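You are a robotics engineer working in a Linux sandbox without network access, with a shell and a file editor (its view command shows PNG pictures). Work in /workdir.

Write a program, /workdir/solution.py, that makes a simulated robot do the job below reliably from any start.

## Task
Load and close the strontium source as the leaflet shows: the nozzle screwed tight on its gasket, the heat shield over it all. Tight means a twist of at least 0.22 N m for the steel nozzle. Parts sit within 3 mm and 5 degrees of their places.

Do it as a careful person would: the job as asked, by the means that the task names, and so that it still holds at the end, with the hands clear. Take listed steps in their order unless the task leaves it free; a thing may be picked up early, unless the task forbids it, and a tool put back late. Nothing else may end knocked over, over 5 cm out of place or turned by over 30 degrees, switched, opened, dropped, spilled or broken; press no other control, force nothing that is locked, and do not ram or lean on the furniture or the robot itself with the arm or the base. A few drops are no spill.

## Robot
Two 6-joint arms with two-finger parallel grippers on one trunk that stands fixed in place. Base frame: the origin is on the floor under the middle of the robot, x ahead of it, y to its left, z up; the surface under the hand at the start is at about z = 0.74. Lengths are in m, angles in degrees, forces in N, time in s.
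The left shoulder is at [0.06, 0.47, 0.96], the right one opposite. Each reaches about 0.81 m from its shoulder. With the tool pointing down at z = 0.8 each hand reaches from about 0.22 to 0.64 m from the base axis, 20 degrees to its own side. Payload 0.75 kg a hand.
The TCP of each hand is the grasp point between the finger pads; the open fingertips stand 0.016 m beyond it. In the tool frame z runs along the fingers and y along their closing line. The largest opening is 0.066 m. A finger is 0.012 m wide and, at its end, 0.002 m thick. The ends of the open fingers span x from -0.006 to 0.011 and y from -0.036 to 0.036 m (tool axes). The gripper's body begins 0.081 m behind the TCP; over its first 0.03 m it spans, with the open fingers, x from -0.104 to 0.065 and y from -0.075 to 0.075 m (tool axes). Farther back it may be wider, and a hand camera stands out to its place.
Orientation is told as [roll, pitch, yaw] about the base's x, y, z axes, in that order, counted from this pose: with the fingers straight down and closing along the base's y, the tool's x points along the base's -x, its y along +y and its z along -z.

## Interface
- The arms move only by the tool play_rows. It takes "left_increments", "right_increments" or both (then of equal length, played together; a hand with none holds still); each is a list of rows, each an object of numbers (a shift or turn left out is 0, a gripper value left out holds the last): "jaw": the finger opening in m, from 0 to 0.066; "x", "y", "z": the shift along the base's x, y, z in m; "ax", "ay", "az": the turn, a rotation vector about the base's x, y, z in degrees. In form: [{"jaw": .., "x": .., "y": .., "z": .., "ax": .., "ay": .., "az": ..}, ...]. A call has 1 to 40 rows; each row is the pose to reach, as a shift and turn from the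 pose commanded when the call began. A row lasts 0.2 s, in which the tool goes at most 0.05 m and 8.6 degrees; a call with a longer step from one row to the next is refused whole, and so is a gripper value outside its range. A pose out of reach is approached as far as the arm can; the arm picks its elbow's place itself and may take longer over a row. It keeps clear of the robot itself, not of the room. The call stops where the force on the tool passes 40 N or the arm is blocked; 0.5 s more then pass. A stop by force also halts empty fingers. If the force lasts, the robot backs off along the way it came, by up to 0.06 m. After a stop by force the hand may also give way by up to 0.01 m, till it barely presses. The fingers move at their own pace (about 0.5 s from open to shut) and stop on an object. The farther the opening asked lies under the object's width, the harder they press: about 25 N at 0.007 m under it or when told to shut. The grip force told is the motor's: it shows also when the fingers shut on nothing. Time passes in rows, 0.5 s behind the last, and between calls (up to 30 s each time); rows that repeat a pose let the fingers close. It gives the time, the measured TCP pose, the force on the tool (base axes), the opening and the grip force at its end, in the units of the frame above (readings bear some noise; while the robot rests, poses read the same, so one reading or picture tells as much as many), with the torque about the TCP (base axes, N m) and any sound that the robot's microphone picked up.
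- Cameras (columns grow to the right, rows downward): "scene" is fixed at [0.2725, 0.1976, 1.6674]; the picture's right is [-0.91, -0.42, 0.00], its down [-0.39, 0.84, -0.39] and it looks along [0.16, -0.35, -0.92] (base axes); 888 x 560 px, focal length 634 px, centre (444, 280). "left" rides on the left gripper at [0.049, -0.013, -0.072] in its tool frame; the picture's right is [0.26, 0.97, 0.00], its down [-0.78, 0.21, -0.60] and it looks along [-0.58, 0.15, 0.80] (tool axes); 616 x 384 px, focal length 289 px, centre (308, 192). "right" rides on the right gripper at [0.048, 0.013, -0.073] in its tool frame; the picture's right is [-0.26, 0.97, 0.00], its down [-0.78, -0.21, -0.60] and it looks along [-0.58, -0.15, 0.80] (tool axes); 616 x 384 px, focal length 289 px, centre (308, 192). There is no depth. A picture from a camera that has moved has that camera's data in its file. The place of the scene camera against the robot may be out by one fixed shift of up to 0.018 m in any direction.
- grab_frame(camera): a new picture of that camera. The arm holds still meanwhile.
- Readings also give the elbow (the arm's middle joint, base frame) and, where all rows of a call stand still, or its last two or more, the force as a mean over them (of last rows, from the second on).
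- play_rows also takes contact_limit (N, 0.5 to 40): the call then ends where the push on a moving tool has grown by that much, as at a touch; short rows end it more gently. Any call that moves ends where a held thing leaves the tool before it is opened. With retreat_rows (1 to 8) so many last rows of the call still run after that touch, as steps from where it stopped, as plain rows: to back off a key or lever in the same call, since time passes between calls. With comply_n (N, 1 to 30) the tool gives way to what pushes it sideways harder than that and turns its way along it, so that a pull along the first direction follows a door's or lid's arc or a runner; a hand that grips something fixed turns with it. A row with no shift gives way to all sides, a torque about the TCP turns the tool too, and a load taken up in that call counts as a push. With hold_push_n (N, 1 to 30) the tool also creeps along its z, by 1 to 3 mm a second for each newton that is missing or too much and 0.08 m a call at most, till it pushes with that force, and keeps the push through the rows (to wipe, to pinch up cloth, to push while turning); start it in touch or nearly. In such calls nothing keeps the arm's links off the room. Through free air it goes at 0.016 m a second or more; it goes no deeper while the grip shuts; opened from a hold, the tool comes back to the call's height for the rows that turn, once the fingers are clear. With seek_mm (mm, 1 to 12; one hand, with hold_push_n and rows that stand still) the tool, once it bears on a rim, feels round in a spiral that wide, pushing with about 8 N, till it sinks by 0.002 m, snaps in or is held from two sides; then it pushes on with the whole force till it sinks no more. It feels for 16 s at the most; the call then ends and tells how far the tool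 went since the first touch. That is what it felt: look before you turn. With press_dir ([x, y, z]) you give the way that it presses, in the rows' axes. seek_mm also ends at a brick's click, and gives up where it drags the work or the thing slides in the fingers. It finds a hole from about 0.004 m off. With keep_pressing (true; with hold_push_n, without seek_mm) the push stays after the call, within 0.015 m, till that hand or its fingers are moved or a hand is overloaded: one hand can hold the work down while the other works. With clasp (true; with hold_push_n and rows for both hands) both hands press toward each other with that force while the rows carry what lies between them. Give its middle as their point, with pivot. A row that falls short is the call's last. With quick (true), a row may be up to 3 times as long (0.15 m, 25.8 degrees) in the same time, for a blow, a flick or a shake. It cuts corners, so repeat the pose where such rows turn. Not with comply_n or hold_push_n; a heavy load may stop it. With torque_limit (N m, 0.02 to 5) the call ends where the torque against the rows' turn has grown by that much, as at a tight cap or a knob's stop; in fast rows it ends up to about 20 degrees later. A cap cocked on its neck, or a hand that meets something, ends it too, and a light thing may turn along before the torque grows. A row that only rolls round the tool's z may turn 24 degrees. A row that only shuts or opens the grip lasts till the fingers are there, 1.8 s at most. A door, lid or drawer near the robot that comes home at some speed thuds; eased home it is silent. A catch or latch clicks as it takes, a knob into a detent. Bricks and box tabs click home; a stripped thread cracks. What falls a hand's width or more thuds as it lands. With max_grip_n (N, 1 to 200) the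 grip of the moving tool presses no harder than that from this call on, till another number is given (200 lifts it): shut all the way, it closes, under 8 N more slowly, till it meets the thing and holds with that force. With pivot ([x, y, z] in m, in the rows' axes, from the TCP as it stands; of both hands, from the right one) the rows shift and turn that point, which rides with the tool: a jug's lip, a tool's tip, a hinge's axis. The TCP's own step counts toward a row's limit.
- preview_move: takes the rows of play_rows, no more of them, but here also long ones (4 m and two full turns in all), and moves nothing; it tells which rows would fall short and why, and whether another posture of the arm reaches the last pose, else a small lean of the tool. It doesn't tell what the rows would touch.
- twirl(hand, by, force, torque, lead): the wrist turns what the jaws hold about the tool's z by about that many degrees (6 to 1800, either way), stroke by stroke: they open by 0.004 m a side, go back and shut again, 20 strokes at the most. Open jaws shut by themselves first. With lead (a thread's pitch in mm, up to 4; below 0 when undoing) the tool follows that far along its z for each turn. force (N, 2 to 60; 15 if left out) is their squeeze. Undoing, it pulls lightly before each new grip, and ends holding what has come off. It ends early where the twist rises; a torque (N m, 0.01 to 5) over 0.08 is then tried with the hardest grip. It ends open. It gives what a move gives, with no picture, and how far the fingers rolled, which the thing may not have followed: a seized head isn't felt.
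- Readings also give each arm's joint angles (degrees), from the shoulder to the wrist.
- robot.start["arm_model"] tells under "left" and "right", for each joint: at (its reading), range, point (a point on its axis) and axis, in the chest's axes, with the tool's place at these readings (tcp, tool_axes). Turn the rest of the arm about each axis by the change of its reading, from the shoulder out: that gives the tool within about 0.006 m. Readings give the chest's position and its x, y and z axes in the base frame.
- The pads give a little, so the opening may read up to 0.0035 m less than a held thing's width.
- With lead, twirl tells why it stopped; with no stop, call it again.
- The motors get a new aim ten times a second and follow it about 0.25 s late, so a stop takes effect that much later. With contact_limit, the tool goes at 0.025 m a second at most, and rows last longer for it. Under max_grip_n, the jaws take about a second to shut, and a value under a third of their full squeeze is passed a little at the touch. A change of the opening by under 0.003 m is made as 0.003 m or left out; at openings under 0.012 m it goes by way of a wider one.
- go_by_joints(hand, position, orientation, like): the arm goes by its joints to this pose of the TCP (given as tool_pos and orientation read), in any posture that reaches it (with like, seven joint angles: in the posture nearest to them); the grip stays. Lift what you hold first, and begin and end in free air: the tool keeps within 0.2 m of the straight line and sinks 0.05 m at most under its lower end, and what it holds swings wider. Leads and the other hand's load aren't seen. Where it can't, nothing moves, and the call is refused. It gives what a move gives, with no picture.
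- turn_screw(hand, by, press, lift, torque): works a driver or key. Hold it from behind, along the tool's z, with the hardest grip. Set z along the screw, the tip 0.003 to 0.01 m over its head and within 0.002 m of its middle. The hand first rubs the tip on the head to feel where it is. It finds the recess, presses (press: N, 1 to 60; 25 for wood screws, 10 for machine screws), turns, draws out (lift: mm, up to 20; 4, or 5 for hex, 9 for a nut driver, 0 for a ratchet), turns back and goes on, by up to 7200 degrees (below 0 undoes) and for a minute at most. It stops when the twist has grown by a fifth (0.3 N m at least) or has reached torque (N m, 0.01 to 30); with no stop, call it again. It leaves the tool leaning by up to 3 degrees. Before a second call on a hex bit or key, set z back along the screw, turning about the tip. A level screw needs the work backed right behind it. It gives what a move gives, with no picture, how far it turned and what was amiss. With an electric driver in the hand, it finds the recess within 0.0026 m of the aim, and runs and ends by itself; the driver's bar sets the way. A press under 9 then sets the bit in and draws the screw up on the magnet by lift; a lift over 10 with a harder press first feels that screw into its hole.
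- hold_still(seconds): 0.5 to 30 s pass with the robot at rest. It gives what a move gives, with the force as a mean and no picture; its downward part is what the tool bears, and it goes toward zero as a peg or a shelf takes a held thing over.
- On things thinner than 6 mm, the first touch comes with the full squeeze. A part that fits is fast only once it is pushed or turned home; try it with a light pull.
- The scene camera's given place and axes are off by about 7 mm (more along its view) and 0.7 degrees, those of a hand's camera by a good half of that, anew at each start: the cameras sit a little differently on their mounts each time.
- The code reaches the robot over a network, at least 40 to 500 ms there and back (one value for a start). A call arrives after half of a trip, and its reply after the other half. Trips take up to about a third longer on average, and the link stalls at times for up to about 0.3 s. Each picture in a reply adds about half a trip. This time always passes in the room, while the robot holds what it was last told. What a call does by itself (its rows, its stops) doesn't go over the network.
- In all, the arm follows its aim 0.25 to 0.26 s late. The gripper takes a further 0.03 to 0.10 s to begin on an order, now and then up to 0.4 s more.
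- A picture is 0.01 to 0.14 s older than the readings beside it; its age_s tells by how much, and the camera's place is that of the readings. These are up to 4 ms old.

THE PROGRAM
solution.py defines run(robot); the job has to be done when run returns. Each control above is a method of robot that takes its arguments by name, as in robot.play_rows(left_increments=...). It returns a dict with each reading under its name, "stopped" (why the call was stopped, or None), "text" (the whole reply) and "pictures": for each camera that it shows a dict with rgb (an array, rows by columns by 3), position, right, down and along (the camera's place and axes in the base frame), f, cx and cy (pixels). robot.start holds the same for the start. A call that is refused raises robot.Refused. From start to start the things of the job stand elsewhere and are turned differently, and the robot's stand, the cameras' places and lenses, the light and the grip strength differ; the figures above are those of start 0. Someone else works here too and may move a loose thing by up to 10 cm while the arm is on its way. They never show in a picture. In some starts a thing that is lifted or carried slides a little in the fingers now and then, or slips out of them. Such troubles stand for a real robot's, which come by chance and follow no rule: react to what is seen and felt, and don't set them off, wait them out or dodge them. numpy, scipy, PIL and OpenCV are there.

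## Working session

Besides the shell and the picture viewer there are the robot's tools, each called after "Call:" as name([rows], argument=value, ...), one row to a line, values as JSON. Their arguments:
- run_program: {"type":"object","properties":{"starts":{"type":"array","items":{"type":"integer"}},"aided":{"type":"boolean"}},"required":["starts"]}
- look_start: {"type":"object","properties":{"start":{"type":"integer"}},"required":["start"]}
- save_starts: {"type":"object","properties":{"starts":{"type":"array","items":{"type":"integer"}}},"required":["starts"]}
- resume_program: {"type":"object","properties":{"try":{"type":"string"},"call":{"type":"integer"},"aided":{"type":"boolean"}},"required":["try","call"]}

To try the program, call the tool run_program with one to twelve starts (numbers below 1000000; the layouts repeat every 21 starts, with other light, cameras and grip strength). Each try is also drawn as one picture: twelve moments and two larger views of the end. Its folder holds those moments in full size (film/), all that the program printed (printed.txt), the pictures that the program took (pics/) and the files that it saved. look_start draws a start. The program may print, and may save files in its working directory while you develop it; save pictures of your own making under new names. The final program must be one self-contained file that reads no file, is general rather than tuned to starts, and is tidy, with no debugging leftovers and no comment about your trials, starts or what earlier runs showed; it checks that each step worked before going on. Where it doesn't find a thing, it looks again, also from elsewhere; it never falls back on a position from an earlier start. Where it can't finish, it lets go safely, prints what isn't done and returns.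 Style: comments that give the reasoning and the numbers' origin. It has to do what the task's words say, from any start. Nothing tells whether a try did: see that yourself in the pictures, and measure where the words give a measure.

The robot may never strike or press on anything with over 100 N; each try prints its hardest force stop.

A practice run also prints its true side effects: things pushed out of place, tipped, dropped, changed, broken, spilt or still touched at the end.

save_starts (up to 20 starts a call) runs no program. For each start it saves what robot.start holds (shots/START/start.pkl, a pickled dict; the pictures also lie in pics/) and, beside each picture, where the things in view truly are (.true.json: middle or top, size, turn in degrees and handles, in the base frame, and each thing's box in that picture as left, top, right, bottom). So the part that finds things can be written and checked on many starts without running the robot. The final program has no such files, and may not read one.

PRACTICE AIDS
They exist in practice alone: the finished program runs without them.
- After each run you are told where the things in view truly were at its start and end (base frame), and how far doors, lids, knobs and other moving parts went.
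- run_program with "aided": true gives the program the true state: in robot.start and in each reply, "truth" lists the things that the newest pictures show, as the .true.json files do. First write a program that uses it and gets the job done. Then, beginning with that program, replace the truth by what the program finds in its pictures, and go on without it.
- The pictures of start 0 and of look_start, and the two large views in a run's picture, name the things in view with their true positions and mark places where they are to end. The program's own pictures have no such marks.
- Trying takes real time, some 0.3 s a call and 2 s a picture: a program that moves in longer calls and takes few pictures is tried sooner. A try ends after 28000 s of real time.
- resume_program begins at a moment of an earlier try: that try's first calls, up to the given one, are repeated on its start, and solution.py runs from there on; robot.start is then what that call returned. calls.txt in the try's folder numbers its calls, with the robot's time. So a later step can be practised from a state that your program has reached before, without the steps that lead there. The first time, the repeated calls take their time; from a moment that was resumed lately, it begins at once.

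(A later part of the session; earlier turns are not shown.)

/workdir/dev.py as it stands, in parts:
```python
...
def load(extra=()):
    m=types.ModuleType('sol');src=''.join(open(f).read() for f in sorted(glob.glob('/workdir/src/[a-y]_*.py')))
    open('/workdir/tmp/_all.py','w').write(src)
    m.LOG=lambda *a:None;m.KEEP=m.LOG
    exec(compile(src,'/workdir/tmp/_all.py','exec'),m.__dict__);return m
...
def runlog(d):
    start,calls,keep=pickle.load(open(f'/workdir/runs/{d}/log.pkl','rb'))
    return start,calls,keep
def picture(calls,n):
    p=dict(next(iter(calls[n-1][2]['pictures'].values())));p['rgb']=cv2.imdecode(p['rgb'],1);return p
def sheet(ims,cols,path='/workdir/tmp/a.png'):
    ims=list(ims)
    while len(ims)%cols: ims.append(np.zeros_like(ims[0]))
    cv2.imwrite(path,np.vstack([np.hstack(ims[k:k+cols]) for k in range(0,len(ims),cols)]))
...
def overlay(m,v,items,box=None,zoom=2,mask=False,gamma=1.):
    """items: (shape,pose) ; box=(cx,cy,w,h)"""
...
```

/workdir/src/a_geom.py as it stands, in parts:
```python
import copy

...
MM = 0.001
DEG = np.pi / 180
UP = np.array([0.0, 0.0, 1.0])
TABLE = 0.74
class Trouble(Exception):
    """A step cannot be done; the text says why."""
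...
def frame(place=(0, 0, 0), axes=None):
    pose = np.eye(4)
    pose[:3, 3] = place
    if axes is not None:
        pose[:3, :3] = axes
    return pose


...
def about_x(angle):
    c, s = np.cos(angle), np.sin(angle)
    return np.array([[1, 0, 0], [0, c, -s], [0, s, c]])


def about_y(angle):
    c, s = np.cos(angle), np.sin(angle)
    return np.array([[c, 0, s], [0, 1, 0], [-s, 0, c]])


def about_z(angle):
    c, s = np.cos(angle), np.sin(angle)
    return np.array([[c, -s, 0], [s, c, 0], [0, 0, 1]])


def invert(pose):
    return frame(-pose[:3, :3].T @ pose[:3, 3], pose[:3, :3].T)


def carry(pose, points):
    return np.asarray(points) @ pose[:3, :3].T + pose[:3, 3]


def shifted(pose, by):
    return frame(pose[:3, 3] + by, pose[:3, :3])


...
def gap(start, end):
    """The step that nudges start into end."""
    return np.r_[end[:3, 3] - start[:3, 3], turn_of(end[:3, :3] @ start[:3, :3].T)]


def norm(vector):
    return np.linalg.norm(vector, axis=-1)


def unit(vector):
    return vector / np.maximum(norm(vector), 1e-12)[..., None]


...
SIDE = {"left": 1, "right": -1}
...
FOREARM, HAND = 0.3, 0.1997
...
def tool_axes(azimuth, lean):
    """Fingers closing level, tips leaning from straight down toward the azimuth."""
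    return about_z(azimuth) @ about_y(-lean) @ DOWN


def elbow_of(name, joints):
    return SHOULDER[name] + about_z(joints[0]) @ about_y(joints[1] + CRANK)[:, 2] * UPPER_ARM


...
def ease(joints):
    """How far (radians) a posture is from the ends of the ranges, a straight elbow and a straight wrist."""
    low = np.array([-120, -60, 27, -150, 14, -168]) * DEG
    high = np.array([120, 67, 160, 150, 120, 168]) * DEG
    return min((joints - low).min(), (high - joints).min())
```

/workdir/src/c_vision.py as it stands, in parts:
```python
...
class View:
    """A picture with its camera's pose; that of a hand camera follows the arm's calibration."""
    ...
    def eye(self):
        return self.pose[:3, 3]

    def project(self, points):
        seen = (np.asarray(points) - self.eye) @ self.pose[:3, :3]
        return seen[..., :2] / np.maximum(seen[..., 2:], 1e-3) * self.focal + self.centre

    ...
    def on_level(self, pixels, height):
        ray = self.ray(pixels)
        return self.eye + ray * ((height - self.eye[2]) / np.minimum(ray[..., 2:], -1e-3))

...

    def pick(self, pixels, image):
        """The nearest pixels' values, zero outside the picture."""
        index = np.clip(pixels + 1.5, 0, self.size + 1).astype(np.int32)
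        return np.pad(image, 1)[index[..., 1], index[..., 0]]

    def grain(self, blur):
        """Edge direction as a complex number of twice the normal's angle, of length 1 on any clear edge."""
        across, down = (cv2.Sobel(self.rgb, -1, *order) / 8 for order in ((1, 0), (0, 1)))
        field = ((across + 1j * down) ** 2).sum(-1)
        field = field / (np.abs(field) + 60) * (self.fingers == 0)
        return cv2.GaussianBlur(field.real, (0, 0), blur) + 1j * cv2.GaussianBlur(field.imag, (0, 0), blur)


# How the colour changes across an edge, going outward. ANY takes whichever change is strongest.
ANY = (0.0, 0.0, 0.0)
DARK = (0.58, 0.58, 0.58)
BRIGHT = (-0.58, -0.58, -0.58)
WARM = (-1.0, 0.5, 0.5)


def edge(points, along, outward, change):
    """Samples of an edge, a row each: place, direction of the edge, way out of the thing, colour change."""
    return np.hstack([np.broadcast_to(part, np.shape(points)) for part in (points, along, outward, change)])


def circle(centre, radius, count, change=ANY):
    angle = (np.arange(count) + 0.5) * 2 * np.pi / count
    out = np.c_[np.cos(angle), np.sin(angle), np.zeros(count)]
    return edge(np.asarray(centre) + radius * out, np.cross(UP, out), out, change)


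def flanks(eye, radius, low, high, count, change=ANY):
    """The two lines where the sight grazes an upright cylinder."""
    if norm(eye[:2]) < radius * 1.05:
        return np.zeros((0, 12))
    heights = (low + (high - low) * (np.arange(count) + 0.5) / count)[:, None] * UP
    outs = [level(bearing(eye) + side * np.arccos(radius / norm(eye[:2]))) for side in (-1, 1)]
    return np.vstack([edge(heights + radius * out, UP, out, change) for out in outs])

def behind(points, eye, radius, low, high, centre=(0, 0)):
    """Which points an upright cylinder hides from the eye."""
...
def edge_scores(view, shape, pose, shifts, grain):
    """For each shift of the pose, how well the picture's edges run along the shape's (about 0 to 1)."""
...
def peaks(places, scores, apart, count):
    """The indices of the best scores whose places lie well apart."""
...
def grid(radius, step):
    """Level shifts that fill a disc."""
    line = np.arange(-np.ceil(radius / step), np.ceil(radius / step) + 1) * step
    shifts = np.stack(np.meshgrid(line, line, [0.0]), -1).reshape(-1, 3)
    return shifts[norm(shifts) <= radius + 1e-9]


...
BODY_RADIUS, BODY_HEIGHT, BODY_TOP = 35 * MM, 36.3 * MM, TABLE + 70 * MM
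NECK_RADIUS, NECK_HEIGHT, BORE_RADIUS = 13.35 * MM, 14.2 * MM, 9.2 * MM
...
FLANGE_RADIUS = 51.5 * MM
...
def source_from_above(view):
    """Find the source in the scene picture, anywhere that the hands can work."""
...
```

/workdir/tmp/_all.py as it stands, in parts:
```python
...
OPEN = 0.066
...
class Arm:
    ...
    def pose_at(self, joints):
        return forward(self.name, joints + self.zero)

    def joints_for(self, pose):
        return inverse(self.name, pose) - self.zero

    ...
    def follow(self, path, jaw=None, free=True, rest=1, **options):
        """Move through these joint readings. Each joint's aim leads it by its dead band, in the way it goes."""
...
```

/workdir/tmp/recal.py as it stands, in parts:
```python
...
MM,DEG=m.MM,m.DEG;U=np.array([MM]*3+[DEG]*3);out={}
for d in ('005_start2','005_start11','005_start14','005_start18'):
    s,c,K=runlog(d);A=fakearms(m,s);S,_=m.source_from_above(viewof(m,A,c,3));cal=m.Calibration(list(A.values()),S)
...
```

View /workdir/tmp/a.png

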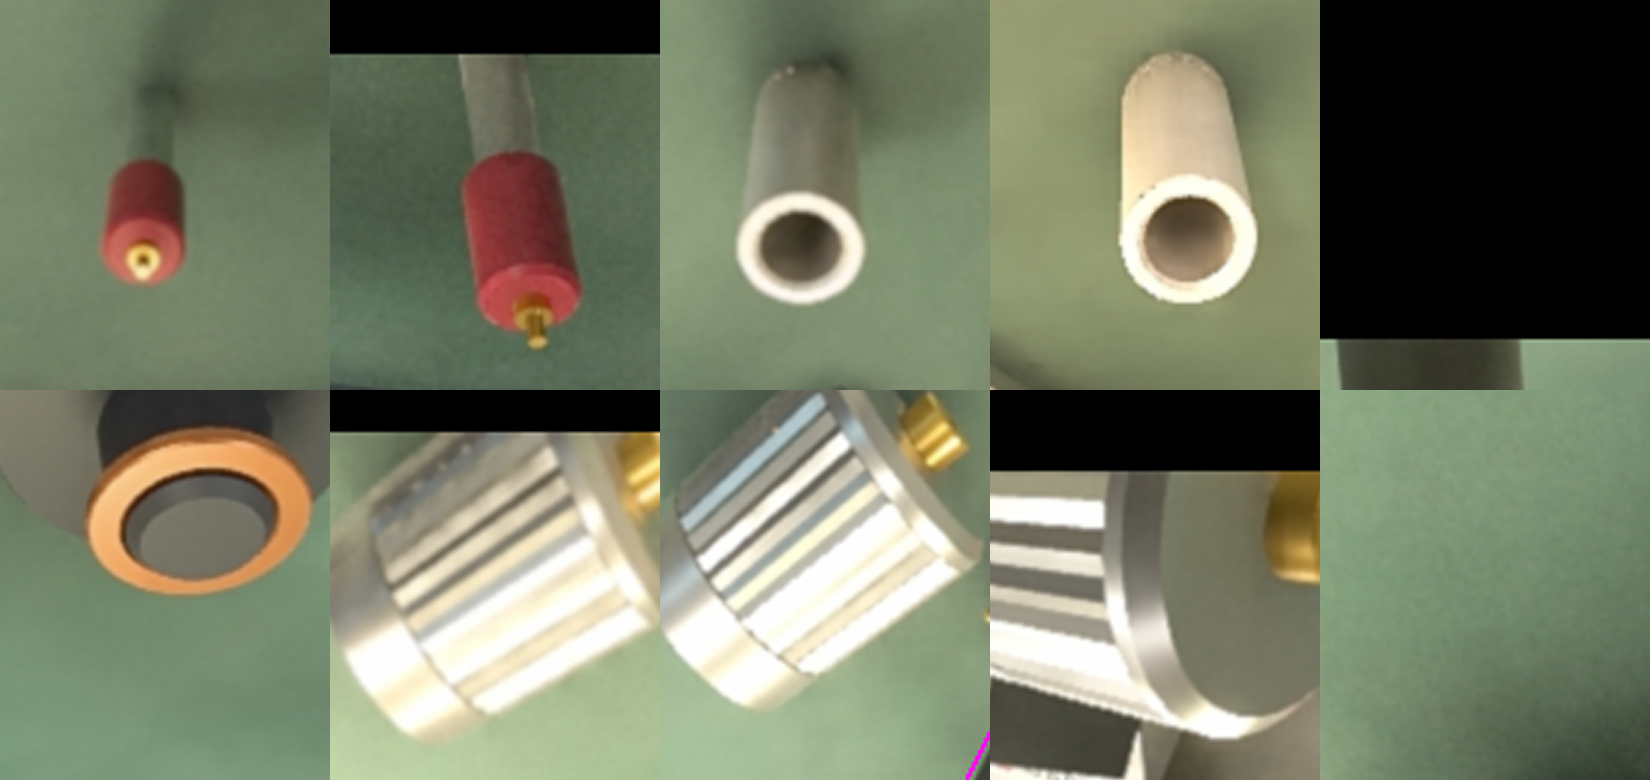

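```bash
cd /workdir && cat > src/e_parts.py <<'E'


# ------------------------------------------------------------------- parts

class Part:
    """A turned part. Its frame lies in the middle of the end that goes down, with z along its axis.

    sections: (from, to, radius, colour) in mm, measured in calibrated close-ups.
    rings: further circles on its ends, as (height, radius).
    hold: (height, width) of the place where the fingers take it.
    """

    def __init__(self, name, sections, rings, hold):
        self.name = name
        self.sections = [(low * MM, high * MM, radius * MM, colour) for low, high, radius, colour in sections]
        self.rings = np.array(rings).reshape(-1, 2) * MM
        self.grip_height, self.grip_width = np.array(hold) * MM
        self.length = self.sections[-1][1]
        self.radius = max(section[2] for section in self.sections)
        self.pose = None                         # where it was last seen

    def hides(self, points, eye):
        return np.any([behind(points, eye, radius - 0.1 * MM, low + 0.05 * MM, high - 0.05 * MM)
                       for low, high, radius, _ in self.sections], axis=0)

    def shape(self, eye):
        rows = [circle(height * UP, radius, 20) for height, radius in self.rings]
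        for low, high, radius, colour in self.sections:
            change = WARM if colour in ("red", "copper") else ANY
            count = int(np.clip(radius / (0.35 * MM), 10, 50))
            rows += [circle(low * UP, radius, count), circle(high * UP, radius, count, change),
                     flanks(eye, radius, low, high, int(np.clip((high - low) / (2 * MM), 1, 20)), change)]
        rows = np.vstack(rows)
        return rows[~self.hides(rows[:, :3], eye)]

    def balls(self):
        """Balls (place, radius) that fill the part."""
        return np.array([[0, 0, height, radius] for low, high, radius, _ in self.sections
                         for height in np.linspace(min(low + radius, (low + high) / 2), max(high - radius, (low + high) / 2), 3)])

    def posts(self):
        """Upright cylinders (x, y, radius, top) that cover the part where it stands or lies."""
        if self.pose[2, 2] > 0.9:
            return [[*self.pose[:2, 3], radius, self.pose[2, 3] + high] for _, high, radius, _ in self.sections]
        return [[*carry(self.pose, ball[:3])[:2], ball[3], carry(self.pose, ball[:3])[2] + ball[3]] for ball in self.balls()]


def make_parts():
    heater = [(0, 26, 4, "steel"), (26, 42, 6, "red")]
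    return [Part("first heater", heater, [], (36, 12)),
            Part("second heater", heater, [], (36, 12)),
            Part("crucible", [(0, 47, 9, "white")], [(47, 6.6)], (40, 18)),
            Part("slug", [(0, 54, 6, "olive")], [], (48, 12)),
            Part("gasket", [(0, 2, 13.5, "copper")], [(2, 9.5)], (1, 27)),
            Part("nozzle", [(0, 10, 16.5, "steel"), (10, 35, 17.5, "steel"), (37, 44, 4, "brass")], [(37, 15), (0, 13.6)], (22, 35)),
            Part("shield", [(0, 93, 38, "steel"), (93, 115, 12, "steel")], [(115, 9)], (105, 24))]
E
cat > src/f_room.py <<'E'


# ---------------------------------------------------------------- planning

# The point between the finger pads that is laid on a part's axis: their middle, 4 mm behind the tips.
PINCH = np.array([4.4, 0, 11]) * MM
# Balls (x, y, z, radius in mm, margins included) that cover a finger, y counted from its inner face,
# and the rest of the hand: rail, both camera housings and the wrist.
FINGER_BALLS = np.array([(x, y, z, 1.2) for z, xs, ys in ((14.5, (0.3, 4.6, 9), (1,)), (8, (-2, 4, 10.5), (1.3, 4.2)))
                         for x in xs for y in ys]
                        + [(x, 5.5, 0, 4.5) for x in (-3, 3.5, 10)] + [(x, 9, -13, 8) for x in (-5, 2.5, 10)]
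                        + [(-5, 14, -30, 13), (9, 14, -30, 13), (-9, 21, -52, 21), (13, 21, -52, 21)]) * MM
HAND_BALLS = np.array([(x, y, -97, 26) for x in (-14, 14) for y in (-56, -19, 19, 56)]
                      + [(52, y, -78, 22) for y in (-12, 12)] + [(-85, y, -106, 27) for y in (-8, 8)]
                      + [(-50, 0, -112, 26), (0, 0, -140, 42), (0, 0, -195, 42)]) * MM
# A posture drawn in toward the shoulder, for shoulder, elbow and wrist pitch: the hand is 0.3 m over the table.
TUCKED = np.array([-25, 112, 85]) * DEG


def moved_balls(pose, balls):
    return np.c_[carry(pose, balls[:, :3]), balls[:, 3]]


def arm_balls(arm, joints, width, load=None):
    """Balls in the base frame that cover an arm; load: those of a held part, in the tool frame."""
    tool = arm.pose_at(joints)
    fingers = FINGER_BALLS + [0, width / 2, 0, 0]
    hand = np.vstack([fingers, fingers * [1, -1, 1, 1], HAND_BALLS] + ([] if load is None else [load]))
    elbow, wrist = elbow_of(arm.name, joints + arm.zero), carry(tool, -HAND * UP)
    forearm = np.c_[np.linspace(elbow, wrist, 6)[:-1], np.full(5, 0.045)]
    return np.vstack([moved_balls(tool, hand), forearm])


class Room:
    """What the arms must keep off, and ways round it."""

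    def __init__(self, arms, parts):
        self.arms, self.parts = arms, parts
        self.source = self.leaflet = None
        self.stands = {}                         # posts of the loading block and the gasket's peg

    def posts(self):
        x, y, top = self.source[:3, 3]
        posts = [[x, y, 0.08, TABLE + 0.016], [x, y, FLANGE_RADIUS, top - BODY_HEIGHT + 2 * MM], [x, y, BODY_RADIUS, top],
                 [x, y, NECK_RADIUS, top + NECK_HEIGHT]]
        posts += [post for stand in self.stands.values() for post in stand]
        return np.array(posts + [post for part in self.parts if part.pose is not None for post in part.posts()])

    def checker(self, arm, others=None):
        """A function that tells by how much balls clear all but this arm. others: where the other arm is or will be."""
        posts = self.posts()
        if others is None:
            other = next(one for one in self.arms if one is not arm)
            others = arm_balls(other, other.joints, other.width)
        # The neighbouring job's chassis (0.1 m high) and plugs begin 0.33 m to the source's right.
        edge_y, edge_x = self.source[1, 3] - 0.325, self.source[0, 3] + 0.02

        def clearance(balls):
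            place, radius = balls[:, :3], balls[:, 3]
            beside, over = norm(place[:, None, :2] - posts[:, :2]) - posts[:, 2], place[:, 2:] - posts[:, 3]
            free = [np.where((beside > 0) & (over > 0), np.hypot(beside, over), np.maximum(beside, over)).min(1),
                    place[:, 2] - TABLE,
                    np.maximum(place[:, 1] - edge_y, place[:, 2] - TABLE - 0.02),
                    np.max([place[:, 1] - edge_y, edge_x - place[:, 0], place[:, 2] - TABLE - 0.11], axis=0),
                    (norm(place[:, None] - others[:, :3]) - others[:, 3]).min(1) - 0.012]
            if self.leaflet is not None:
                x, y, z = carry(invert(self.leaflet), place).T
                slope = (np.abs(x) * LEAFLET[2] + z * LEAFLET[0] - LEAFLET[0] * LEAFLET[2]) / np.hypot(LEAFLET[0], LEAFLET[2])
                free.append(np.max([slope, np.abs(y) - LEAFLET[1], z - LEAFLET[2]], axis=0) - 0.008)
            return (np.min(free, axis=0) - radius).min()

        return clearance

    def route(self, arm, goal, load=None):
        """Joint readings from here to a posture: straight if that is free, else by way of tucked postures."""
        clearance = self.checker(arm)

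        def free(joints):
            return clearance(arm_balls(arm, joints, max(arm.width, arm.jaw), load))

        def tucked(joints, share):
            joints = joints.copy()
            joints[[1, 2, 4]] += share * (TUCKED - joints[[1, 2, 4]])
            return joints

        ends = [(arm.pose_at(joints)[:3, 3], free(joints)) for joints in (arm.joints, goal)]
        best = (-np.inf, None)
        for first, second in sorted(itertools.product((0, 0.25, 0.5, 1), repeat=2), key=sum):
            corners = [arm.joints, tucked(arm.joints, first), tucked(goal, second), goal]
            path = []
            for a, b in zip(corners, corners[1:]):
                span = max(np.abs(b - a).max() / (3 * DEG), norm(gap(arm.pose_at(a), arm.pose_at(b))[:3]) / 0.018)
                path += list(np.linspace(a, b, int(np.ceil(span)) + 1)[1:])
            # Fast moves stray by a centimetre or so; near its ends a way need be no freer than they are.
            spare = min((free(joints) - min([0.02] + [at_end + 0.15 * norm(arm.pose_at(joints)[:3, 3] - place) - 2 * MM
                                                      for place, at_end in ends]) for joints in path), default=0)
            best = max(best, (spare, path), key=lambda way: way[0])
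            if spare >= 0:
                break
        if best[0] < -0.012:
            raise Trouble("there is no free way for the %s arm" % arm.name)
        return best[1][-3::-2][::-1] + best[1][-2:]

    def travel(self, arm, pose, load=None, jaw=None):
        path = self.route(arm, arm.joints_for(pose), load)
        if path:
            return arm.follow(path, jaw, rest=2)

    def park(self, arm):
        """Out of the scene camera's and the other arm's way."""
        self.travel(arm, frame([0.25, 0.5 * SIDE[arm.name], 1.08], tool_axes(0.15 * SIDE[arm.name], 0)))

    def viewpoint(self, arm, target, azimuth, lean, distance, others=None, tilt=0.0):
        """A free pose, as like the wished one as may be, whose camera sees the target over the fingertips."""
        clearance = self.checker(arm, others)
        sight = arm.mount[:3, :3] @ unit(np.array([0, -0.4, 1.0]))
        changes = itertools.product(np.arange(-60, 61, 15) * DEG, np.arange(-40, 61, 10) * DEG, np.arange(0, 0.16, 0.025))
        for swing, more, farther in sorted(changes, key=lambda c: c[0] ** 2 + c[1] ** 2 + (8 * c[2]) ** 2):
            axes = tool_axes(azimuth + swing, lean + more) @ about_x(tilt)
            pose = frame(target - axes @ (arm.mount[:3, 3] + sight * (distance + farther)), axes)
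            joints = arm.joints_for(pose)
            if ease(joints) > 0 and clearance(arm_balls(arm, joints, OPEN)) > 0.012:
                ray = np.linspace(target, carry(pose, arm.mount[:3, 3]), 12)[3:]
                if clearance(np.c_[ray, np.zeros(9)]) > 0:
                    return pose
        raise Trouble("the %s hand cannot get a view" % arm.name)
E
sed -i 's/^import copy$/import copy\nimport itertools/' src/a_geom.py
cat >> src/c_vision.py <<'E'


# The leaflet is a card tent: half its depth, half its length and its height. Its frame lies on the table
# under the ridge, with x pointing away from the robot.
LEAFLET = np.array([0.0965, 0.21, 0.265])
E
cat > tmp/col.py <<'E'
import sys,json; sys.path.insert(0,'/workdir')
from dev import *
m=load();np.set_printoptions(suppress=True,precision=2,linewidth=200)
src=pickle.load(open('tmp/ba.pkl','rb')) if 0 else None
ims=[]
for i in (1,5,9,13,18,20,24,33):
    s=pickle.load(open(f'shots/{i}/start.pkl','rb'));v=m.View(s['pictures']['scene'])
    T=json.load(open(f'shots/{i}/pics/000_scene.true.json'))['things']
    L=np.log(v.rgb+4);ch=np.stack([L[...,0]-L[...,1],L[...,2]-L[...,1]],-1)
    g=-(ch.sum(-1));ok=(ch[...,0]<-.05)&(ch[...,1]<-.1)&(v.rgb[...,1]>40)
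    mat=np.median(ch[ok],0);print(i,'mat',np.median(v.rgb[ok],0),mat,ch[ok].std(0),ok.mean().round(2))
    c=ch-mat
    row=[]
    for k in ('heater','crucible','slug','gasket','nozzle','shield'):
        t=next((t for t in T if t['name'].endswith(k)),None)
        if t is None: row.append(np.zeros((144,144,3),np.uint8));continue
        b=t['box'];x,y=(b[0]+b[2])//2,(b[1]+b[3])//2;h=18 if k!='shield' else 48
        w=np.clip(v.rgb*np.exp(np.array([-.3-mat[0],0,-.25-mat[1]])),0,255).astype(np.uint8)
        w=cv2.copyMakeBorder(w,60,60,60,60,0)
        row.append(cv2.resize(w[y+60-h:y+60+h,x+60-h:x+60+h,::-1],(144,144),interpolation=cv2.INTER_CUBIC))
    ims+=row
sheet(ims,12)
E
python3 tmp/col.py
```

```text
1 mat [115.76 135.91  97.31] [-0.15 -0.3 ] [0.04 0.05] 0.19Traceback (most recent call last):
  File "/workdir/tmp/col.py", line 17, in <module>
    b=t['box'];x,y=(b[0]+b[2])//2,(b[1]+b[3])//2;h=18 if k!='shield' else 48
      ~^^^^^^^
KeyError: 'box'
```

View /workdir/tmp/a.png

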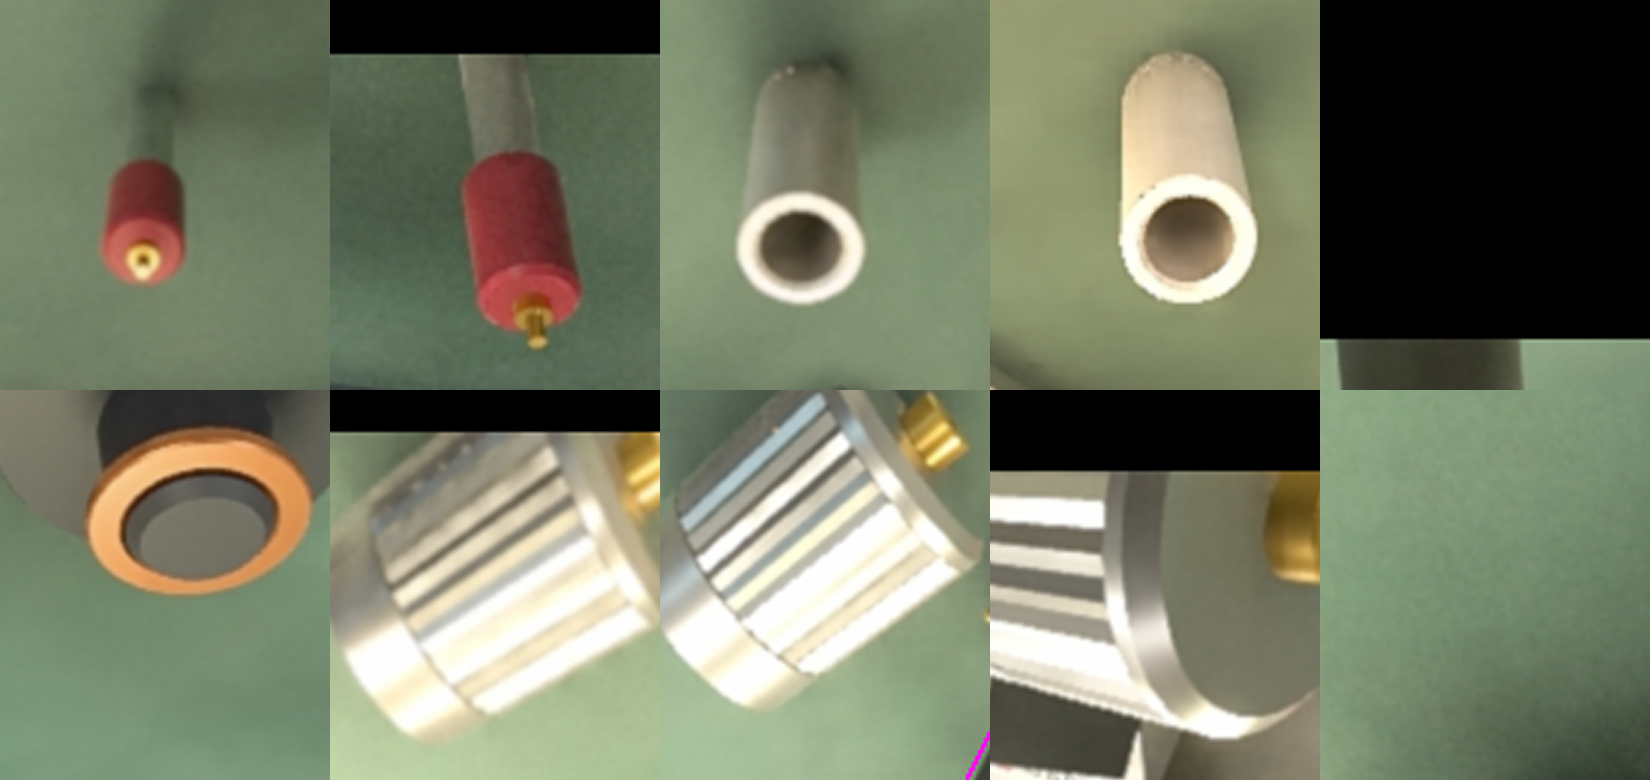

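```bash
cd /workdir && sed -i "s/if t\['name'\].endswith(k))/if t['name'].endswith(k) and 'box' in t)/" tmp/col.py && python3 tmp/col.py
```

```text
1 mat [115.76 135.91  97.31] [-0.15 -0.3 ] [0.04 0.05] 0.19
5 mat [111.13 135.79  96.46] [-0.19 -0.32] [0.04 0.03] 0.2
9 mat [102.35 120.82  85.54] [-0.15 -0.33] [0.04 0.05] 0.14
13 mat [110.18 125.02  87.9 ] [-0.11 -0.33] [0.04 0.04] 0.19
18 mat [ 99.92 125.29  95.21] [-0.21 -0.26] [0.05 0.05] 0.27
20 mat [118.86 140.55 105.51] [-0.16 -0.27] [0.04 0.04] 0.23
24 mat [116.75 137.74 100.94] [-0.15 -0.29] [0.04 0.04] 0.26
33 mat [125.42 148.98 107.65] [-0.16 -0.3 ] [0.04 0.03] 0.24
```

View /workdir/tmp/a.png

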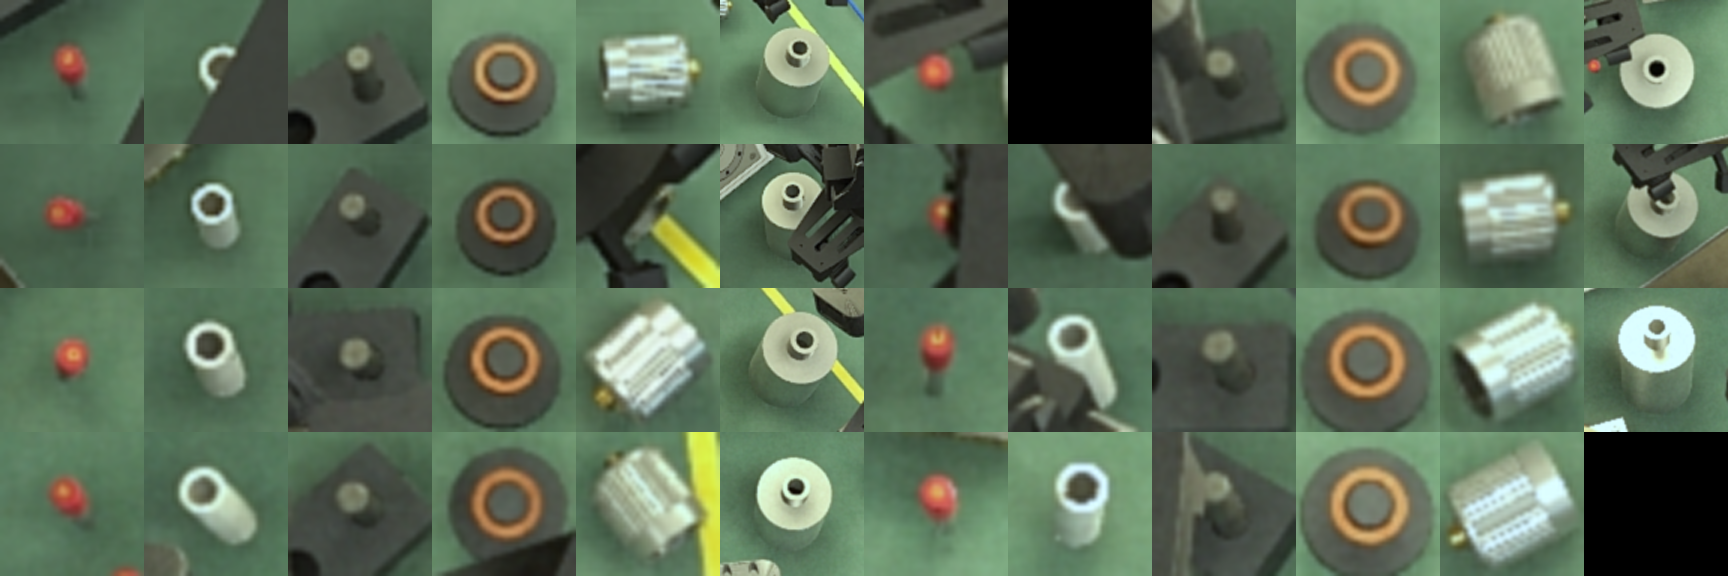

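```bash
cd /workdir && python3 - <<'E'
p='/workdir/src/c_vision.py';s=open(p).read()
a=s.index("    def pick(");b=s.index("# How the colour changes")
s=s[:a]+'''    def pick(self, pixels, image):
        """The nearest pixels' values, zero outside the picture."""
        index = np.clip(pixels + 0.5, 0, self.size - 1).astype(np.int32)
        return image[index[..., 1], index[..., 0]] * (np.abs(pixels - index).max(-1) < 1)

    def grain(self, blur):
        """Edge direction as a complex number of twice the normal's angle, of length 1 on any clear edge."""
        across, down = (cv2.Sobel(self.rgb, -1, *order) / 8 for order in ((1, 0), (0, 1)))
        field = ((across + 1j * down) ** 2).sum(-1)
        field = field / (np.abs(field) + 60) * (self.fingers == 0)
        return cv2.GaussianBlur(field.real, (0, 0), blur) + 1j * cv2.GaussianBlur(field.imag, (0, 0), blur)

    @functools.cached_property
    def colours(self):
        """How well each pixel fits each colour (0 to 1). The green mat tells the light's cast and strength."""
        red, green, blue = np.moveaxis(np.log(self.rgb + 4), -1, 0)
        warmth, blueness = red - green, blue - green
        mat = (warmth < min(np.percentile(warmth, 4) + 0.12, -0.03)) & (blueness < -0.05) & (green > 3.7)
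        if mat.sum() < 500:
            mat = warmth <= np.percentile(warmth, 4)
        # In white light the mat has 0.3 less red and 0.25 less blue than green, on this log scale.
        warmth, blueness = warmth - np.median(warmth[mat]) - 0.3, blueness - np.median(blueness[mat]) - 0.25
        light = green - np.median(green[mat])

        def ramp(value, zero, one):
            return np.clip((value - zero) / (one - zero), 0, 1)

        bare = ramp(warmth, -0.2, -0.1)
        grey = bare * ramp(warmth, 0.3, 0.15) * ramp(blueness, -0.6, -0.4)
        maps = {"bare": bare, "red": ramp(warmth, 0.3, 0.7) * ramp(blueness + 0.3 * warmth, -0.3, -0.1),
                "copper": ramp(warmth, 0.1, 0.25) * ramp(blueness + 0.3 * warmth, -0.05, -0.2),
                "brass": ramp(warmth, -0.15, 0) * ramp(blueness, -0.4, -0.65), "white": grey * ramp(light, -0.1, 0.3),
                "steel": grey * ramp(light, -0.6, -0.25), "olive": grey * ramp(light, -0.55, -0.15),
                "black": grey * ramp(light, -0.1, -0.4)}
        return {colour: fit * (self.fingers == 0) for colour, fit in maps.items()}


'''+s[b:]
a=s.index("\n\n# The leaflet is a card");s=s[:a]
open(p,'w').write(s)
p='/workdir/src/e_parts.py';s=open(p).read()
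s=s.replace('''    def balls(self):''','''    def paint(self, eye, pixel):
        """Groups of points (points, colour, weight) that should show a colour, or with a weight below 0 should not."""
        groups, (_, _, _, main) = [], self.key
        for low, high, radius, colour in self.sections:
            side = np.vstack([circle((low + (high - low) * share) * UP, radius, 12) for share in (0.2, 0.5, 0.8)])
            points = [side[(unit(eye - side[:, :3]) * side[:, 6:9]).sum(1) > 0.3, :3]]
            for height in (low, high):
                inner = max([ring for at, ring in self.rings if at == height], default=0.4 * radius)
                points.append(circle(height * UP, (inner + radius) / 2, 12)[:, :3])
            points = np.vstack(points)
            points = points[~self.hides(points, eye)]
            if len(points) > 3:
                groups.append((points, colour, 1.0 if colour == main else 0.3))
        rows = self.shape(eye)[::2]
        sight = unit(rows[:, :3] - eye)
        points = rows[:, :3] + unit(np.cross(sight, np.cross(rows[:, 6:9], sight))) * max(3 * pixel, 0.25 * self.radius)
        points = points[~self.hides(2 * points - eye, eye)]
        total = sum(weight for _, _, weight in groups)
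        return [(points, colour, weight / total) for points, colour, weight in groups] + [(points, main, -1.0)]

    def balls(self):''')
s=s.replace('''        self.pose = None ''','''        self.key = max(self.sections, key=lambda section: section[2])     # the stoutest section
        self.pose = None ''')
s=s.replace('''def make_parts():''','''class Plate:
    """A flat rectangle of one colour, given by its middle and half of each side."""

    def __init__(self, middle, half_width, half_length, colour, margin):
        self.middle, self.halves = np.array(middle), np.array([half_width, half_length])
        self.colour, self.margin = colour, margin

    def shape(self, eye):
        along = np.linspace(-0.9, 0.9, 14)[:, None]
        return np.vstack([edge(self.middle + side * out + along * run, unit(run), unit(side * out), ANY)
                          for out, run in (self.halves, self.halves[::-1]) for side in (-1, 1)])

    def paint(self, eye, pixel):
        rows = self.shape(eye)
        return [(rows[:, :3] + side * self.margin * rows[:, 6:9], self.colour, -side) for side in (-0.6, 1.0)]


# The leaflet is a card tent: half its depth, half its length and its height. Its frame lies on the table
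# under the ridge, with x pointing away from the robot; the lower half of its front is looked for.
LEAFLET = np.array([0.0965, 0.21, 0.265])
LEAFLET_FRONT = Plate(LEAFLET * [-0.75, 0, 0.25], LEAFLET * [0.25, 0, 0.25], LEAFLET * [0, 1, 0], "bare", 0.012)
# The loading block's top. The slug stands 4 mm over the table in a hole 57 mm from the block's middle.
BLOCK_TOP = Plate(22 * MM * UP, (0, 21 * MM, 0), (76 * MM, 0, 0), "black", 0.012)
SLUG_HOLE = np.array([57, 0, 4]) * MM
# The gasket lies 18 mm over the table on the shoulder of its peg.
PEG, PEG_SHOULDER = Part("peg", [(0, 4.5, 24, "black"), (4.5, 18, 11.3, "black")], [], (0, 0)), 18 * MM


def likeness(view, thing, pose, shifts, grain=None):
    """For each shift of the pose, how well the picture's colours, and its edges if given, fit the thing (to 1)."""
    scores = np.zeros(len(shifts))
    for points, colour, weight in thing.paint(carry(invert(pose), view.eye), norm(pose[:3, 3] - view.eye) / view.focal):
        if len(points):
            scores += weight * view.pick(view.project(carry(pose, points) + shifts[:, None]), view.colours[colour]).mean(1)
    return scores if grain is None else (scores + edge_scores(view, thing.shape, pose, shifts, grain)) / 2


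def spots(view, colour, size, centre, reach, count):
    """The places, on the level of the centre, where a patch of this colour and radius stands out most."""
    line = np.arange(-reach, reach, size / 3)
    places = np.stack(np.meshgrid(line, line, [0.0]), -1)[:, :, 0] + centre
    fit = view.pick(view.project(places), view.colours[colour]).astype(np.float32)
    contrast = (cv2.GaussianBlur(fit, (0, 0), 1.8) - cv2.GaussianBlur(fit, (0, 0), 5)).ravel()
    places = places.reshape(-1, 3)
    kept = (contrast > 0.06) & (norm(places - centre) < reach)
    return places[kept][peaks(places[kept], contrast[kept], 2 * size, count)] if kept.any() else []


def best_match(view, thing, poses, reach, grain):
    """The best (score, pose) of a thing within a level shift of one of these poses."""
    found = []
    for pose in poses:
        shifts = grid(reach, reach / 4)
        scores = likeness(view, thing, pose, shifts)
        found.append((scores.max(), shifted(pose, shifts[scores.argmax()])))
    finer = []
    for _, pose in sorted(found, key=lambda match: -match[0])[:4]:
        shifts = grid(reach / 2, reach / 12)
        scores = likeness(view, thing, pose, shifts, grain)
        finer.append((scores.max(), shifted(pose, shifts[scores.argmax()])))
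    return max(finer, key=lambda match: match[0])


def find_part(view, part, centre, reach, lying=False, allowed=lambda place: True):
    """Matches (score, pose), best first, of a part that stands or lies on the level of the centre."""
    low, high, radius, colour = part.key
    if lying:
        attitudes = [frame(radius * UP, about_z(angle) @ about_y(np.pi / 2)) @ frame(-(low + high) / 2 * UP)
                     for angle in np.arange(0, 360, 15) * DEG]
    else:
        attitudes = [np.eye(4)]
    height = radius if lying else max(high - radius, (low + high) / 2)
    grain = view.grain(np.clip(0.08 * radius / norm(centre - view.eye) * view.focal, 1, 2.5))
    places = [place - height * UP for place in spots(view, colour, radius, centre + height * UP, reach, 14) if allowed(place)]
    matches = [best_match(view, part, [shifted(pose, place) for pose in attitudes], 0.5 * radius + 3 * MM, grain)
               for place in places[:6]]
    return sorted(matches, key=lambda match: -match[0])


def find_leaflet(view, source):
    """It stands behind the source and faces the robot, give or take 30 degrees."""
    shifts, found = grid(0.24, 0.008), []
    for angle in np.arange(-30, 31, 3) * DEG:
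        pose = frame([source[0, 3] + 0.28, source[1, 3], TABLE], about_z(angle))
        scores = likeness(view, LEAFLET_FRONT, pose, shifts)
        found.append((scores.max(), shifted(pose, shifts[scores.argmax()])))
    pose = max(found, key=lambda match: match[0])[1]
    return best_match(view, LEAFLET_FRONT, [pose @ frame(axes=about_z(k * DEG)) for k in (-2, -1, 0, 1, 2)], 0.012, view.grain(1.5))


def find_block(view, slug, centre, reach, allowed):
    """The loading block's (score, pose), turned so that the slug is at the end that its x axis points to."""
    grain, turns = view.grain(1.2), [about_z(angle) for angle in np.arange(0, 180, 6) * DEG]
    places = [place for place in spots(view, "black", 0.035, centre + BLOCK_TOP.middle, reach, 14) if allowed(place)]
    matches = [best_match(view, BLOCK_TOP, [frame(place - BLOCK_TOP.middle, axes) for axes in turns], 0.035, grain)
               for place in places[:6]]
    if not matches:
        return 0, None
    score, pose = max(matches, key=lambda match: match[0])
    score, pose = best_match(view, BLOCK_TOP, [pose @ frame(axes=about_z(k * DEG)) for k in (-3, -1, 1, 3)], 0.012, grain)
    ends = [pose, pose @ frame(axes=about_z(np.pi))]
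    return score, max(ends, key=lambda end: best_match(view, slug, [end @ frame(SLUG_HOLE)], 0.008, grain)[0])


def make_parts():''')
open(p,'w').write(s)
E
sed -i 's/^import itertools$/import functools\nimport itertools/' src/a_geom.py
cat > tmp/surv.py <<'E'
import sys,json,time; sys.path.insert(0,'/workdir')
from dev import *
m=load();np.set_printoptions(suppress=True,precision=0,linewidth=200)
UP,MM=m.UP,m.MM;P=m.make_parts();ims=[]
for i in range(int(sys.argv[1]),int(sys.argv[2])):
    s=pickle.load(open(f'shots/{i}/start.pkl','rb'));v=m.View(s['pictures']['scene']);t0=time.time()
    T=[t for t in json.load(open(f'shots/{i}/pics/000_scene.true.json'))['things'] if 'centre' in t]
    S,sc=m.source_from_above(v)
    if sc<.5: print(i,'source hidden');continue
    ls,Lf=m.find_leaflet(v,S);c=np.array([S[0,3],S[1,3],m.TABLE])
    def allowed(p):
        q=m.carry(m.invert(Lf),v.on_level(v.project(p),m.TABLE))
        return m.norm(p[:2]-c[:2])>.06 and .26<p[0]<.78 and -.33<p[1]-c[1]<.38 and not(q[0]>-.08 and abs(q[1])<.21)
    out=['%d L%.2f'%(i,ls)];items=[(m.LEAFLET_FRONT.shape,Lf)]
    def err(k,pose,h):
        e=[m.norm(np.array(t['centre'][:2])-m.carry(pose,h*UP)[:2]) for t in T if t['name'].endswith(k)];return '%3.0f'%(min(e)*1e3) if e else '  ?'
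    bs,B=m.find_block(v,P[3],c,.42,allowed);out.append('B%.2f %s'%(bs,err('slug',B@m.frame(m.SLUG_HOLE),0)));items+=[(m.BLOCK_TOP.shape,B),(P[3].shape,B@m.frame(m.SLUG_HOLE))]
    for p in (P[0],P[2],P[4],P[5],P[6]):
        k=p.name.split()[-1];M=m.find_part(v,p,c+UP*(.018 if k=='gasket' else 0),.42,k=='nozzle',allowed);n=2 if k=='heater' else 1
        out.append(k[0]+' '+' '.join('%.2f %s'%(a,err(k,b,p.length/2)) for a,b in M[:n])+' (%.2f)'%(M[n][0] if len(M)>n else 0));items+=[(p.shape,b) for a,b in M[:n]]
    print(' | '.join(out),'%.1fs'%(time.time()-t0));ims.append(overlay(m,v,items,zoom=.9))
if len(sys.argv)>3: sheet(ims,2)
E
python3 tmp/surv.py 0 40
```

```text
0 L0.38 | B0.46  10 | h 0.78  10 0.53  17 (0.00) | c 0.56 358 (0.49) | g 0.83  17 (0.19) | n 0.39  19 (0.31) | s 0.44 376 (0.38) 4.5s
1 source hidden
2 L0.35 | B0.53  14 | h 0.55  11 0.46  12 (0.00) | c 0.65  15 (0.23) | g 0.56  13 (0.08) | n 0.43  91 (0.35) | s 0.61  12 (0.37) 4.8s
3 L0.21 | B0.18  77 | h 0.58   2 0.57   2 (0.00) | c 0.73   7 (0.33) | g 0.81   4 (0.16) | n 0.46  16 (0.37) | s 0.48 233 (0.00) 4.4s
4 L0.38 | B0.23  12 | h 0.77  12 0.76  13 (0.00) | c 0.46 376 (0.36) | g 0.84  11 (0.10) | n 0.45  12 (0.35) | s 0.41  14 (0.37) 4.7s
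5 L0.35 | B0.27  15 | h 0.80  18 0.46  18 (0.00) | c 0.40 340 (0.38) | g 0.84  21 (0.21) | n 0.50  20 (0.42) | s 0.78  19 (0.41) 4.9s
6 L0.32 | B0.45  18 | h 0.49  20 0.46  23 (0.00) | c 0.78  18 (0.38) | g 0.86  19 (0.15) | n 0.34  94 (0.33) | s 0.69  24 (0.49) 4.9s
7 L0.19 | B0.26 140 | h 0.55  10 0.21 115 (0.00) | c 0.42 167 (0.34) | g 0.73   9 (0.07) | n 0.34 180 (0.33) | s 0.67   9 (0.39) 4.2s
8 L0.35 | B0.36  21 | h 0.71  20 0.64  21 (0.00) | c 0.35 437 (0.35) | g 0.88  17 (0.12) | n 0.45  18 (0.32) | s 0.75  16 (0.39) 4.8s
9 L0.18 | B0.47  10 | h 0.64  11 0.19   9 (0.00) | c 0.43 374 (0.43) | g 0.87   9 (0.13) | n 0.35 203 (0.32) | s 0.54   8 (0.17) 5.2s
10 L0.15 | B0.40   5 | h 0.66   3 0.64   3 (0.21) | c 0.42 347 (0.36) | g 0.86   4 (0.18) | n 0.53   5 (0.24) | s 0.51   6 (0.23) 4.1s
11 L0.44 | B0.22 472 | h 0.68  15 0.58   9 (0.00) | c 0.43 175 (0.33) | g 0.86  14 (0.11) | n 0.48  11 (0.34) | s 0.62  15 (0.43) 5.0s
12 L0.29 | B0.19 414 | h 0.74   5 0.59   5 (0.00) | c 0.42 205 (0.34) | g 0.83   6 (0.06) | n 0.47   7 (0.35) | s 0.32 255 (0.29) 4.4s
13 L0.36 | B0.29  21 | h 0.49  24 0.16  26 (0.00) | c 0.44 450 (0.37) | g 0.83  28 (0.26) | n 0.38  28 (0.32) | s 0.47  22 (0.35) 5.2s
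14 L0.41 | B0.40  24 | h 0.43  26 (0.00) | c 0.58 325 (0.53) | g 0.87  22 (0.10) | n 0.53  20 (0.39) | s 0.45 329 (0.41) 5.1s
15 L0.35 | B0.49  12 | h 0.59   9 0.59  10 (0.00) | c 0.48  14 (0.40) | g 0.16 329 (0.09) | n 0.53   9 (0.27) | s 0.71   8 (0.42) 5.4s
16 L0.34 | B0.31   7 | h 0.62   3 0.50   6 (0.00) | c 0.83   8 (0.44) | g 0.84   7 (0.17) | n 0.40   3 (0.37) | s 0.65  12 (0.42) 4.9s
17 L0.45 | B0.22  14 | h 0.49  18 0.43  16 (0.00) | c 0.79  17 (0.47) | g 0.59  12 (0.18) | n 0.37 240 (0.30) | s 0.61  18 (0.39) 4.7s
18 L0.40 | B0.24 208 | h 0.83  21 0.78  21 (0.00) | c 0.88  20 (0.43) | g 0.86  22 (0.11) | n 0.55  23 (0.31) | s 0.63  21 (0.43) 4.7s
19 L0.41 | B0.19 289 | h 0.58  13 0.54  10 (0.00) | c 0.44 234 (0.39) | g 0.83  12 (0.11) | n 0.44  16 (0.37) | s 0.77  13 (0.43) 4.9s
20 L0.37 | B0.21 378 | h 0.53   5 0.53   3 (0.00) | c 0.60   6 (0.44) | g 0.86   2 (0.21) | n 0.38   7 (0.32) | s 0.48   5 (0.36) 4.6s
21 L0.32 | B0.50  17 | h 0.86  18 0.57  20 (0.00) | c 0.59  22 (0.29) | g 0.83  24 (0.14) | n 0.39  23 (0.27) | s 0.41 406 (0.35) 4.6s
22 L0.32 | B0.28  21 | h 0.76  18 0.53  19 (0.00) | c 0.36 166 (0.33) | g 0.56  20 (0.19) | n 0.50 251 (0.45) | s 0.60  19 (0.46) 5.0s
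23 L0.39 | B0.42  14 | h 0.51  13 0.49  13 (0.00) | c 0.70  17 (0.39) | g 0.84  12 (0.18) | n 0.41  17 (0.33) | s 0.55  15 (0.44) 4.6s
24 L0.35 | B0.30  17 | h 0.64  19 0.62  21 (0.00) | c 0.74  22 (0.36) | g 0.87  15 (0.17) | n 0.42  30 (0.31) | s 0.63  22 (0.46) 5.1s
25 L0.35 | B0.17 290 | h 0.69  11 0.66  11 (0.00) | c 0.67  17 (0.49) | g 0.74  12 (0.18) | n 0.35 198 (0.33) | s 0.48  10 (0.37) 5.6s
26 L0.39 | B0.30  27 | h 0.60  19 (0.00) | c 0.49 155 (0.39) | g 0.86  20 (0.19) | n 0.47  27 (0.32) | s 0.67  16 (0.35) 4.5s
27 L0.36 | B0.23 399 | h 0.49  19 0.37  18 (0.00) | c 0.63  26 (0.50) | g 0.80  20 (0.16) | n 0.48  22 (0.32) | s 0.37  35 (0.31) 4.8s
28 L0.14 | B0.32 113 | h  (0.00) | c 0.30  66 (0.29) | g 0.78  10 (0.35) | n 0.42 304 (0.40) | s 0.28   9 (0.24) 5.2s
29 L0.32 | B0.48   9 | h 0.58   7 0.57   8 (0.00) | c 0.55 302 (0.29) | g 0.87  10 (0.13) | n 0.45   8 (0.32) | s 0.59  11 (0.37) 5.0s
30 L0.26 | B0.51  23 | h 0.61  25 0.54  26 (0.00) | c 0.26 103 (0.22) | g 0.45  23 (0.08) | n 0.40 188 (0.34) | s 0.15  24 (0.00) 6.2s
31 L0.17 | B0.56  23 | h 0.58  20 0.58  19 (0.22) | c 0.41 381 (0.40) | g 0.36  21 (0.12) | n 0.53  17 (0.22) | s 0.47  21 (0.32) 6.8s
32 L0.44 | B0.20 193 | h 0.52  18 0.47  19 (0.00) | c 0.31 400 (0.26) | g 0.87  17 (0.18) | n 0.41  18 (0.35) | s 0.58  18 (0.23) 4.5s
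33 L0.41 | B0.28  18 | h 0.65  15 0.64  14 (0.00) | c 0.37 201 (0.33) | g 0.76  16 (0.07) | n 0.39  14 (0.37) | s 0.35 631 (0.32) 5.0s
34 L0.39 | B0.51   7 | h 0.76   6 0.57   4 (0.00) | c 0.38 388 (0.32) | g 0.87   6 (0.18) | n 0.43   9 (0.34) | s 0.33 213 (0.00) 4.7s
35 source hidden
36 L0.34 | B0.33 247 | h 0.62  21 0.42  19 (0.00) | c 0.82  20 (0.32) | g 0.87  17 (0.15) | n 0.52  17 (0.33) | s 0.52 340 (0.41) 4.8s
37 L0.36 | B0.16 220 | h 0.76  14 0.48  18 (0.00) | c 0.79  18 (0.45) | g 0.59  14 (0.15) | n 0.50  12 (0.32) | s 0.62  16 (0.40) 5.2s
38 L0.45 | B0.17 364 | h 0.52  11 (0.00) | c 0.76  10 (0.46) | g 0.88   5 (0.18) | n 0.45   5 (0.33) | s 0.68  11 (0.49) 4.5s
39 L0.31 | B0.46  25 | h 0.72  18 0.61  19 (0.00) | c 0.87  24 (0.46) | g 0.89  18 (0.14) | n 0.34  24 (0.32) | s 0.75  16 (0.45) 4.4s
```

```bash
cd /workdir && python3 - <<'E'
import sys,json,time; sys.path.insert(0,'/workdir')
from dev import *
m=load();ims=[]
for d in ('005_start18','005_start14'):
    s,c,K=runlog(d);v=m.View(picture(c,3));C=v.colours
    S,_=m.source_from_above(v);ls,Lf=m.find_leaflet(v,S)
    ims+=[overlay(m,v,[(m.LEAFLET_FRONT.shape,Lf)],zoom=1),(np.dstack([C['black'],C['steel'],C['bare']])*255).astype(np.uint8)]
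    print(ls,[ (w,v.pick(v.project(m.carry(Lf,p)),C[col]).mean()) for p,col,w in m.LEAFLET_FRONT.paint(0,0)],m.edge_scores(v,m.LEAFLET_FRONT.shape,Lf,np.zeros((1,3)),v.grain(1.5)))
sheet([cv2.resize(i,None,fx=.85,fy=.85,interpolation=cv2.INTER_AREA) for i in ims],2)
E
```

```text
0.4031041424944613 [(0.6, np.float32(0.99972534)), (-1.0, np.float32(0.25))] [0.45635339]
0.4280288762925956 [(0.6, np.float32(0.99037373)), (-1.0, np.float32(0.24219891))] [0.50400057]
```

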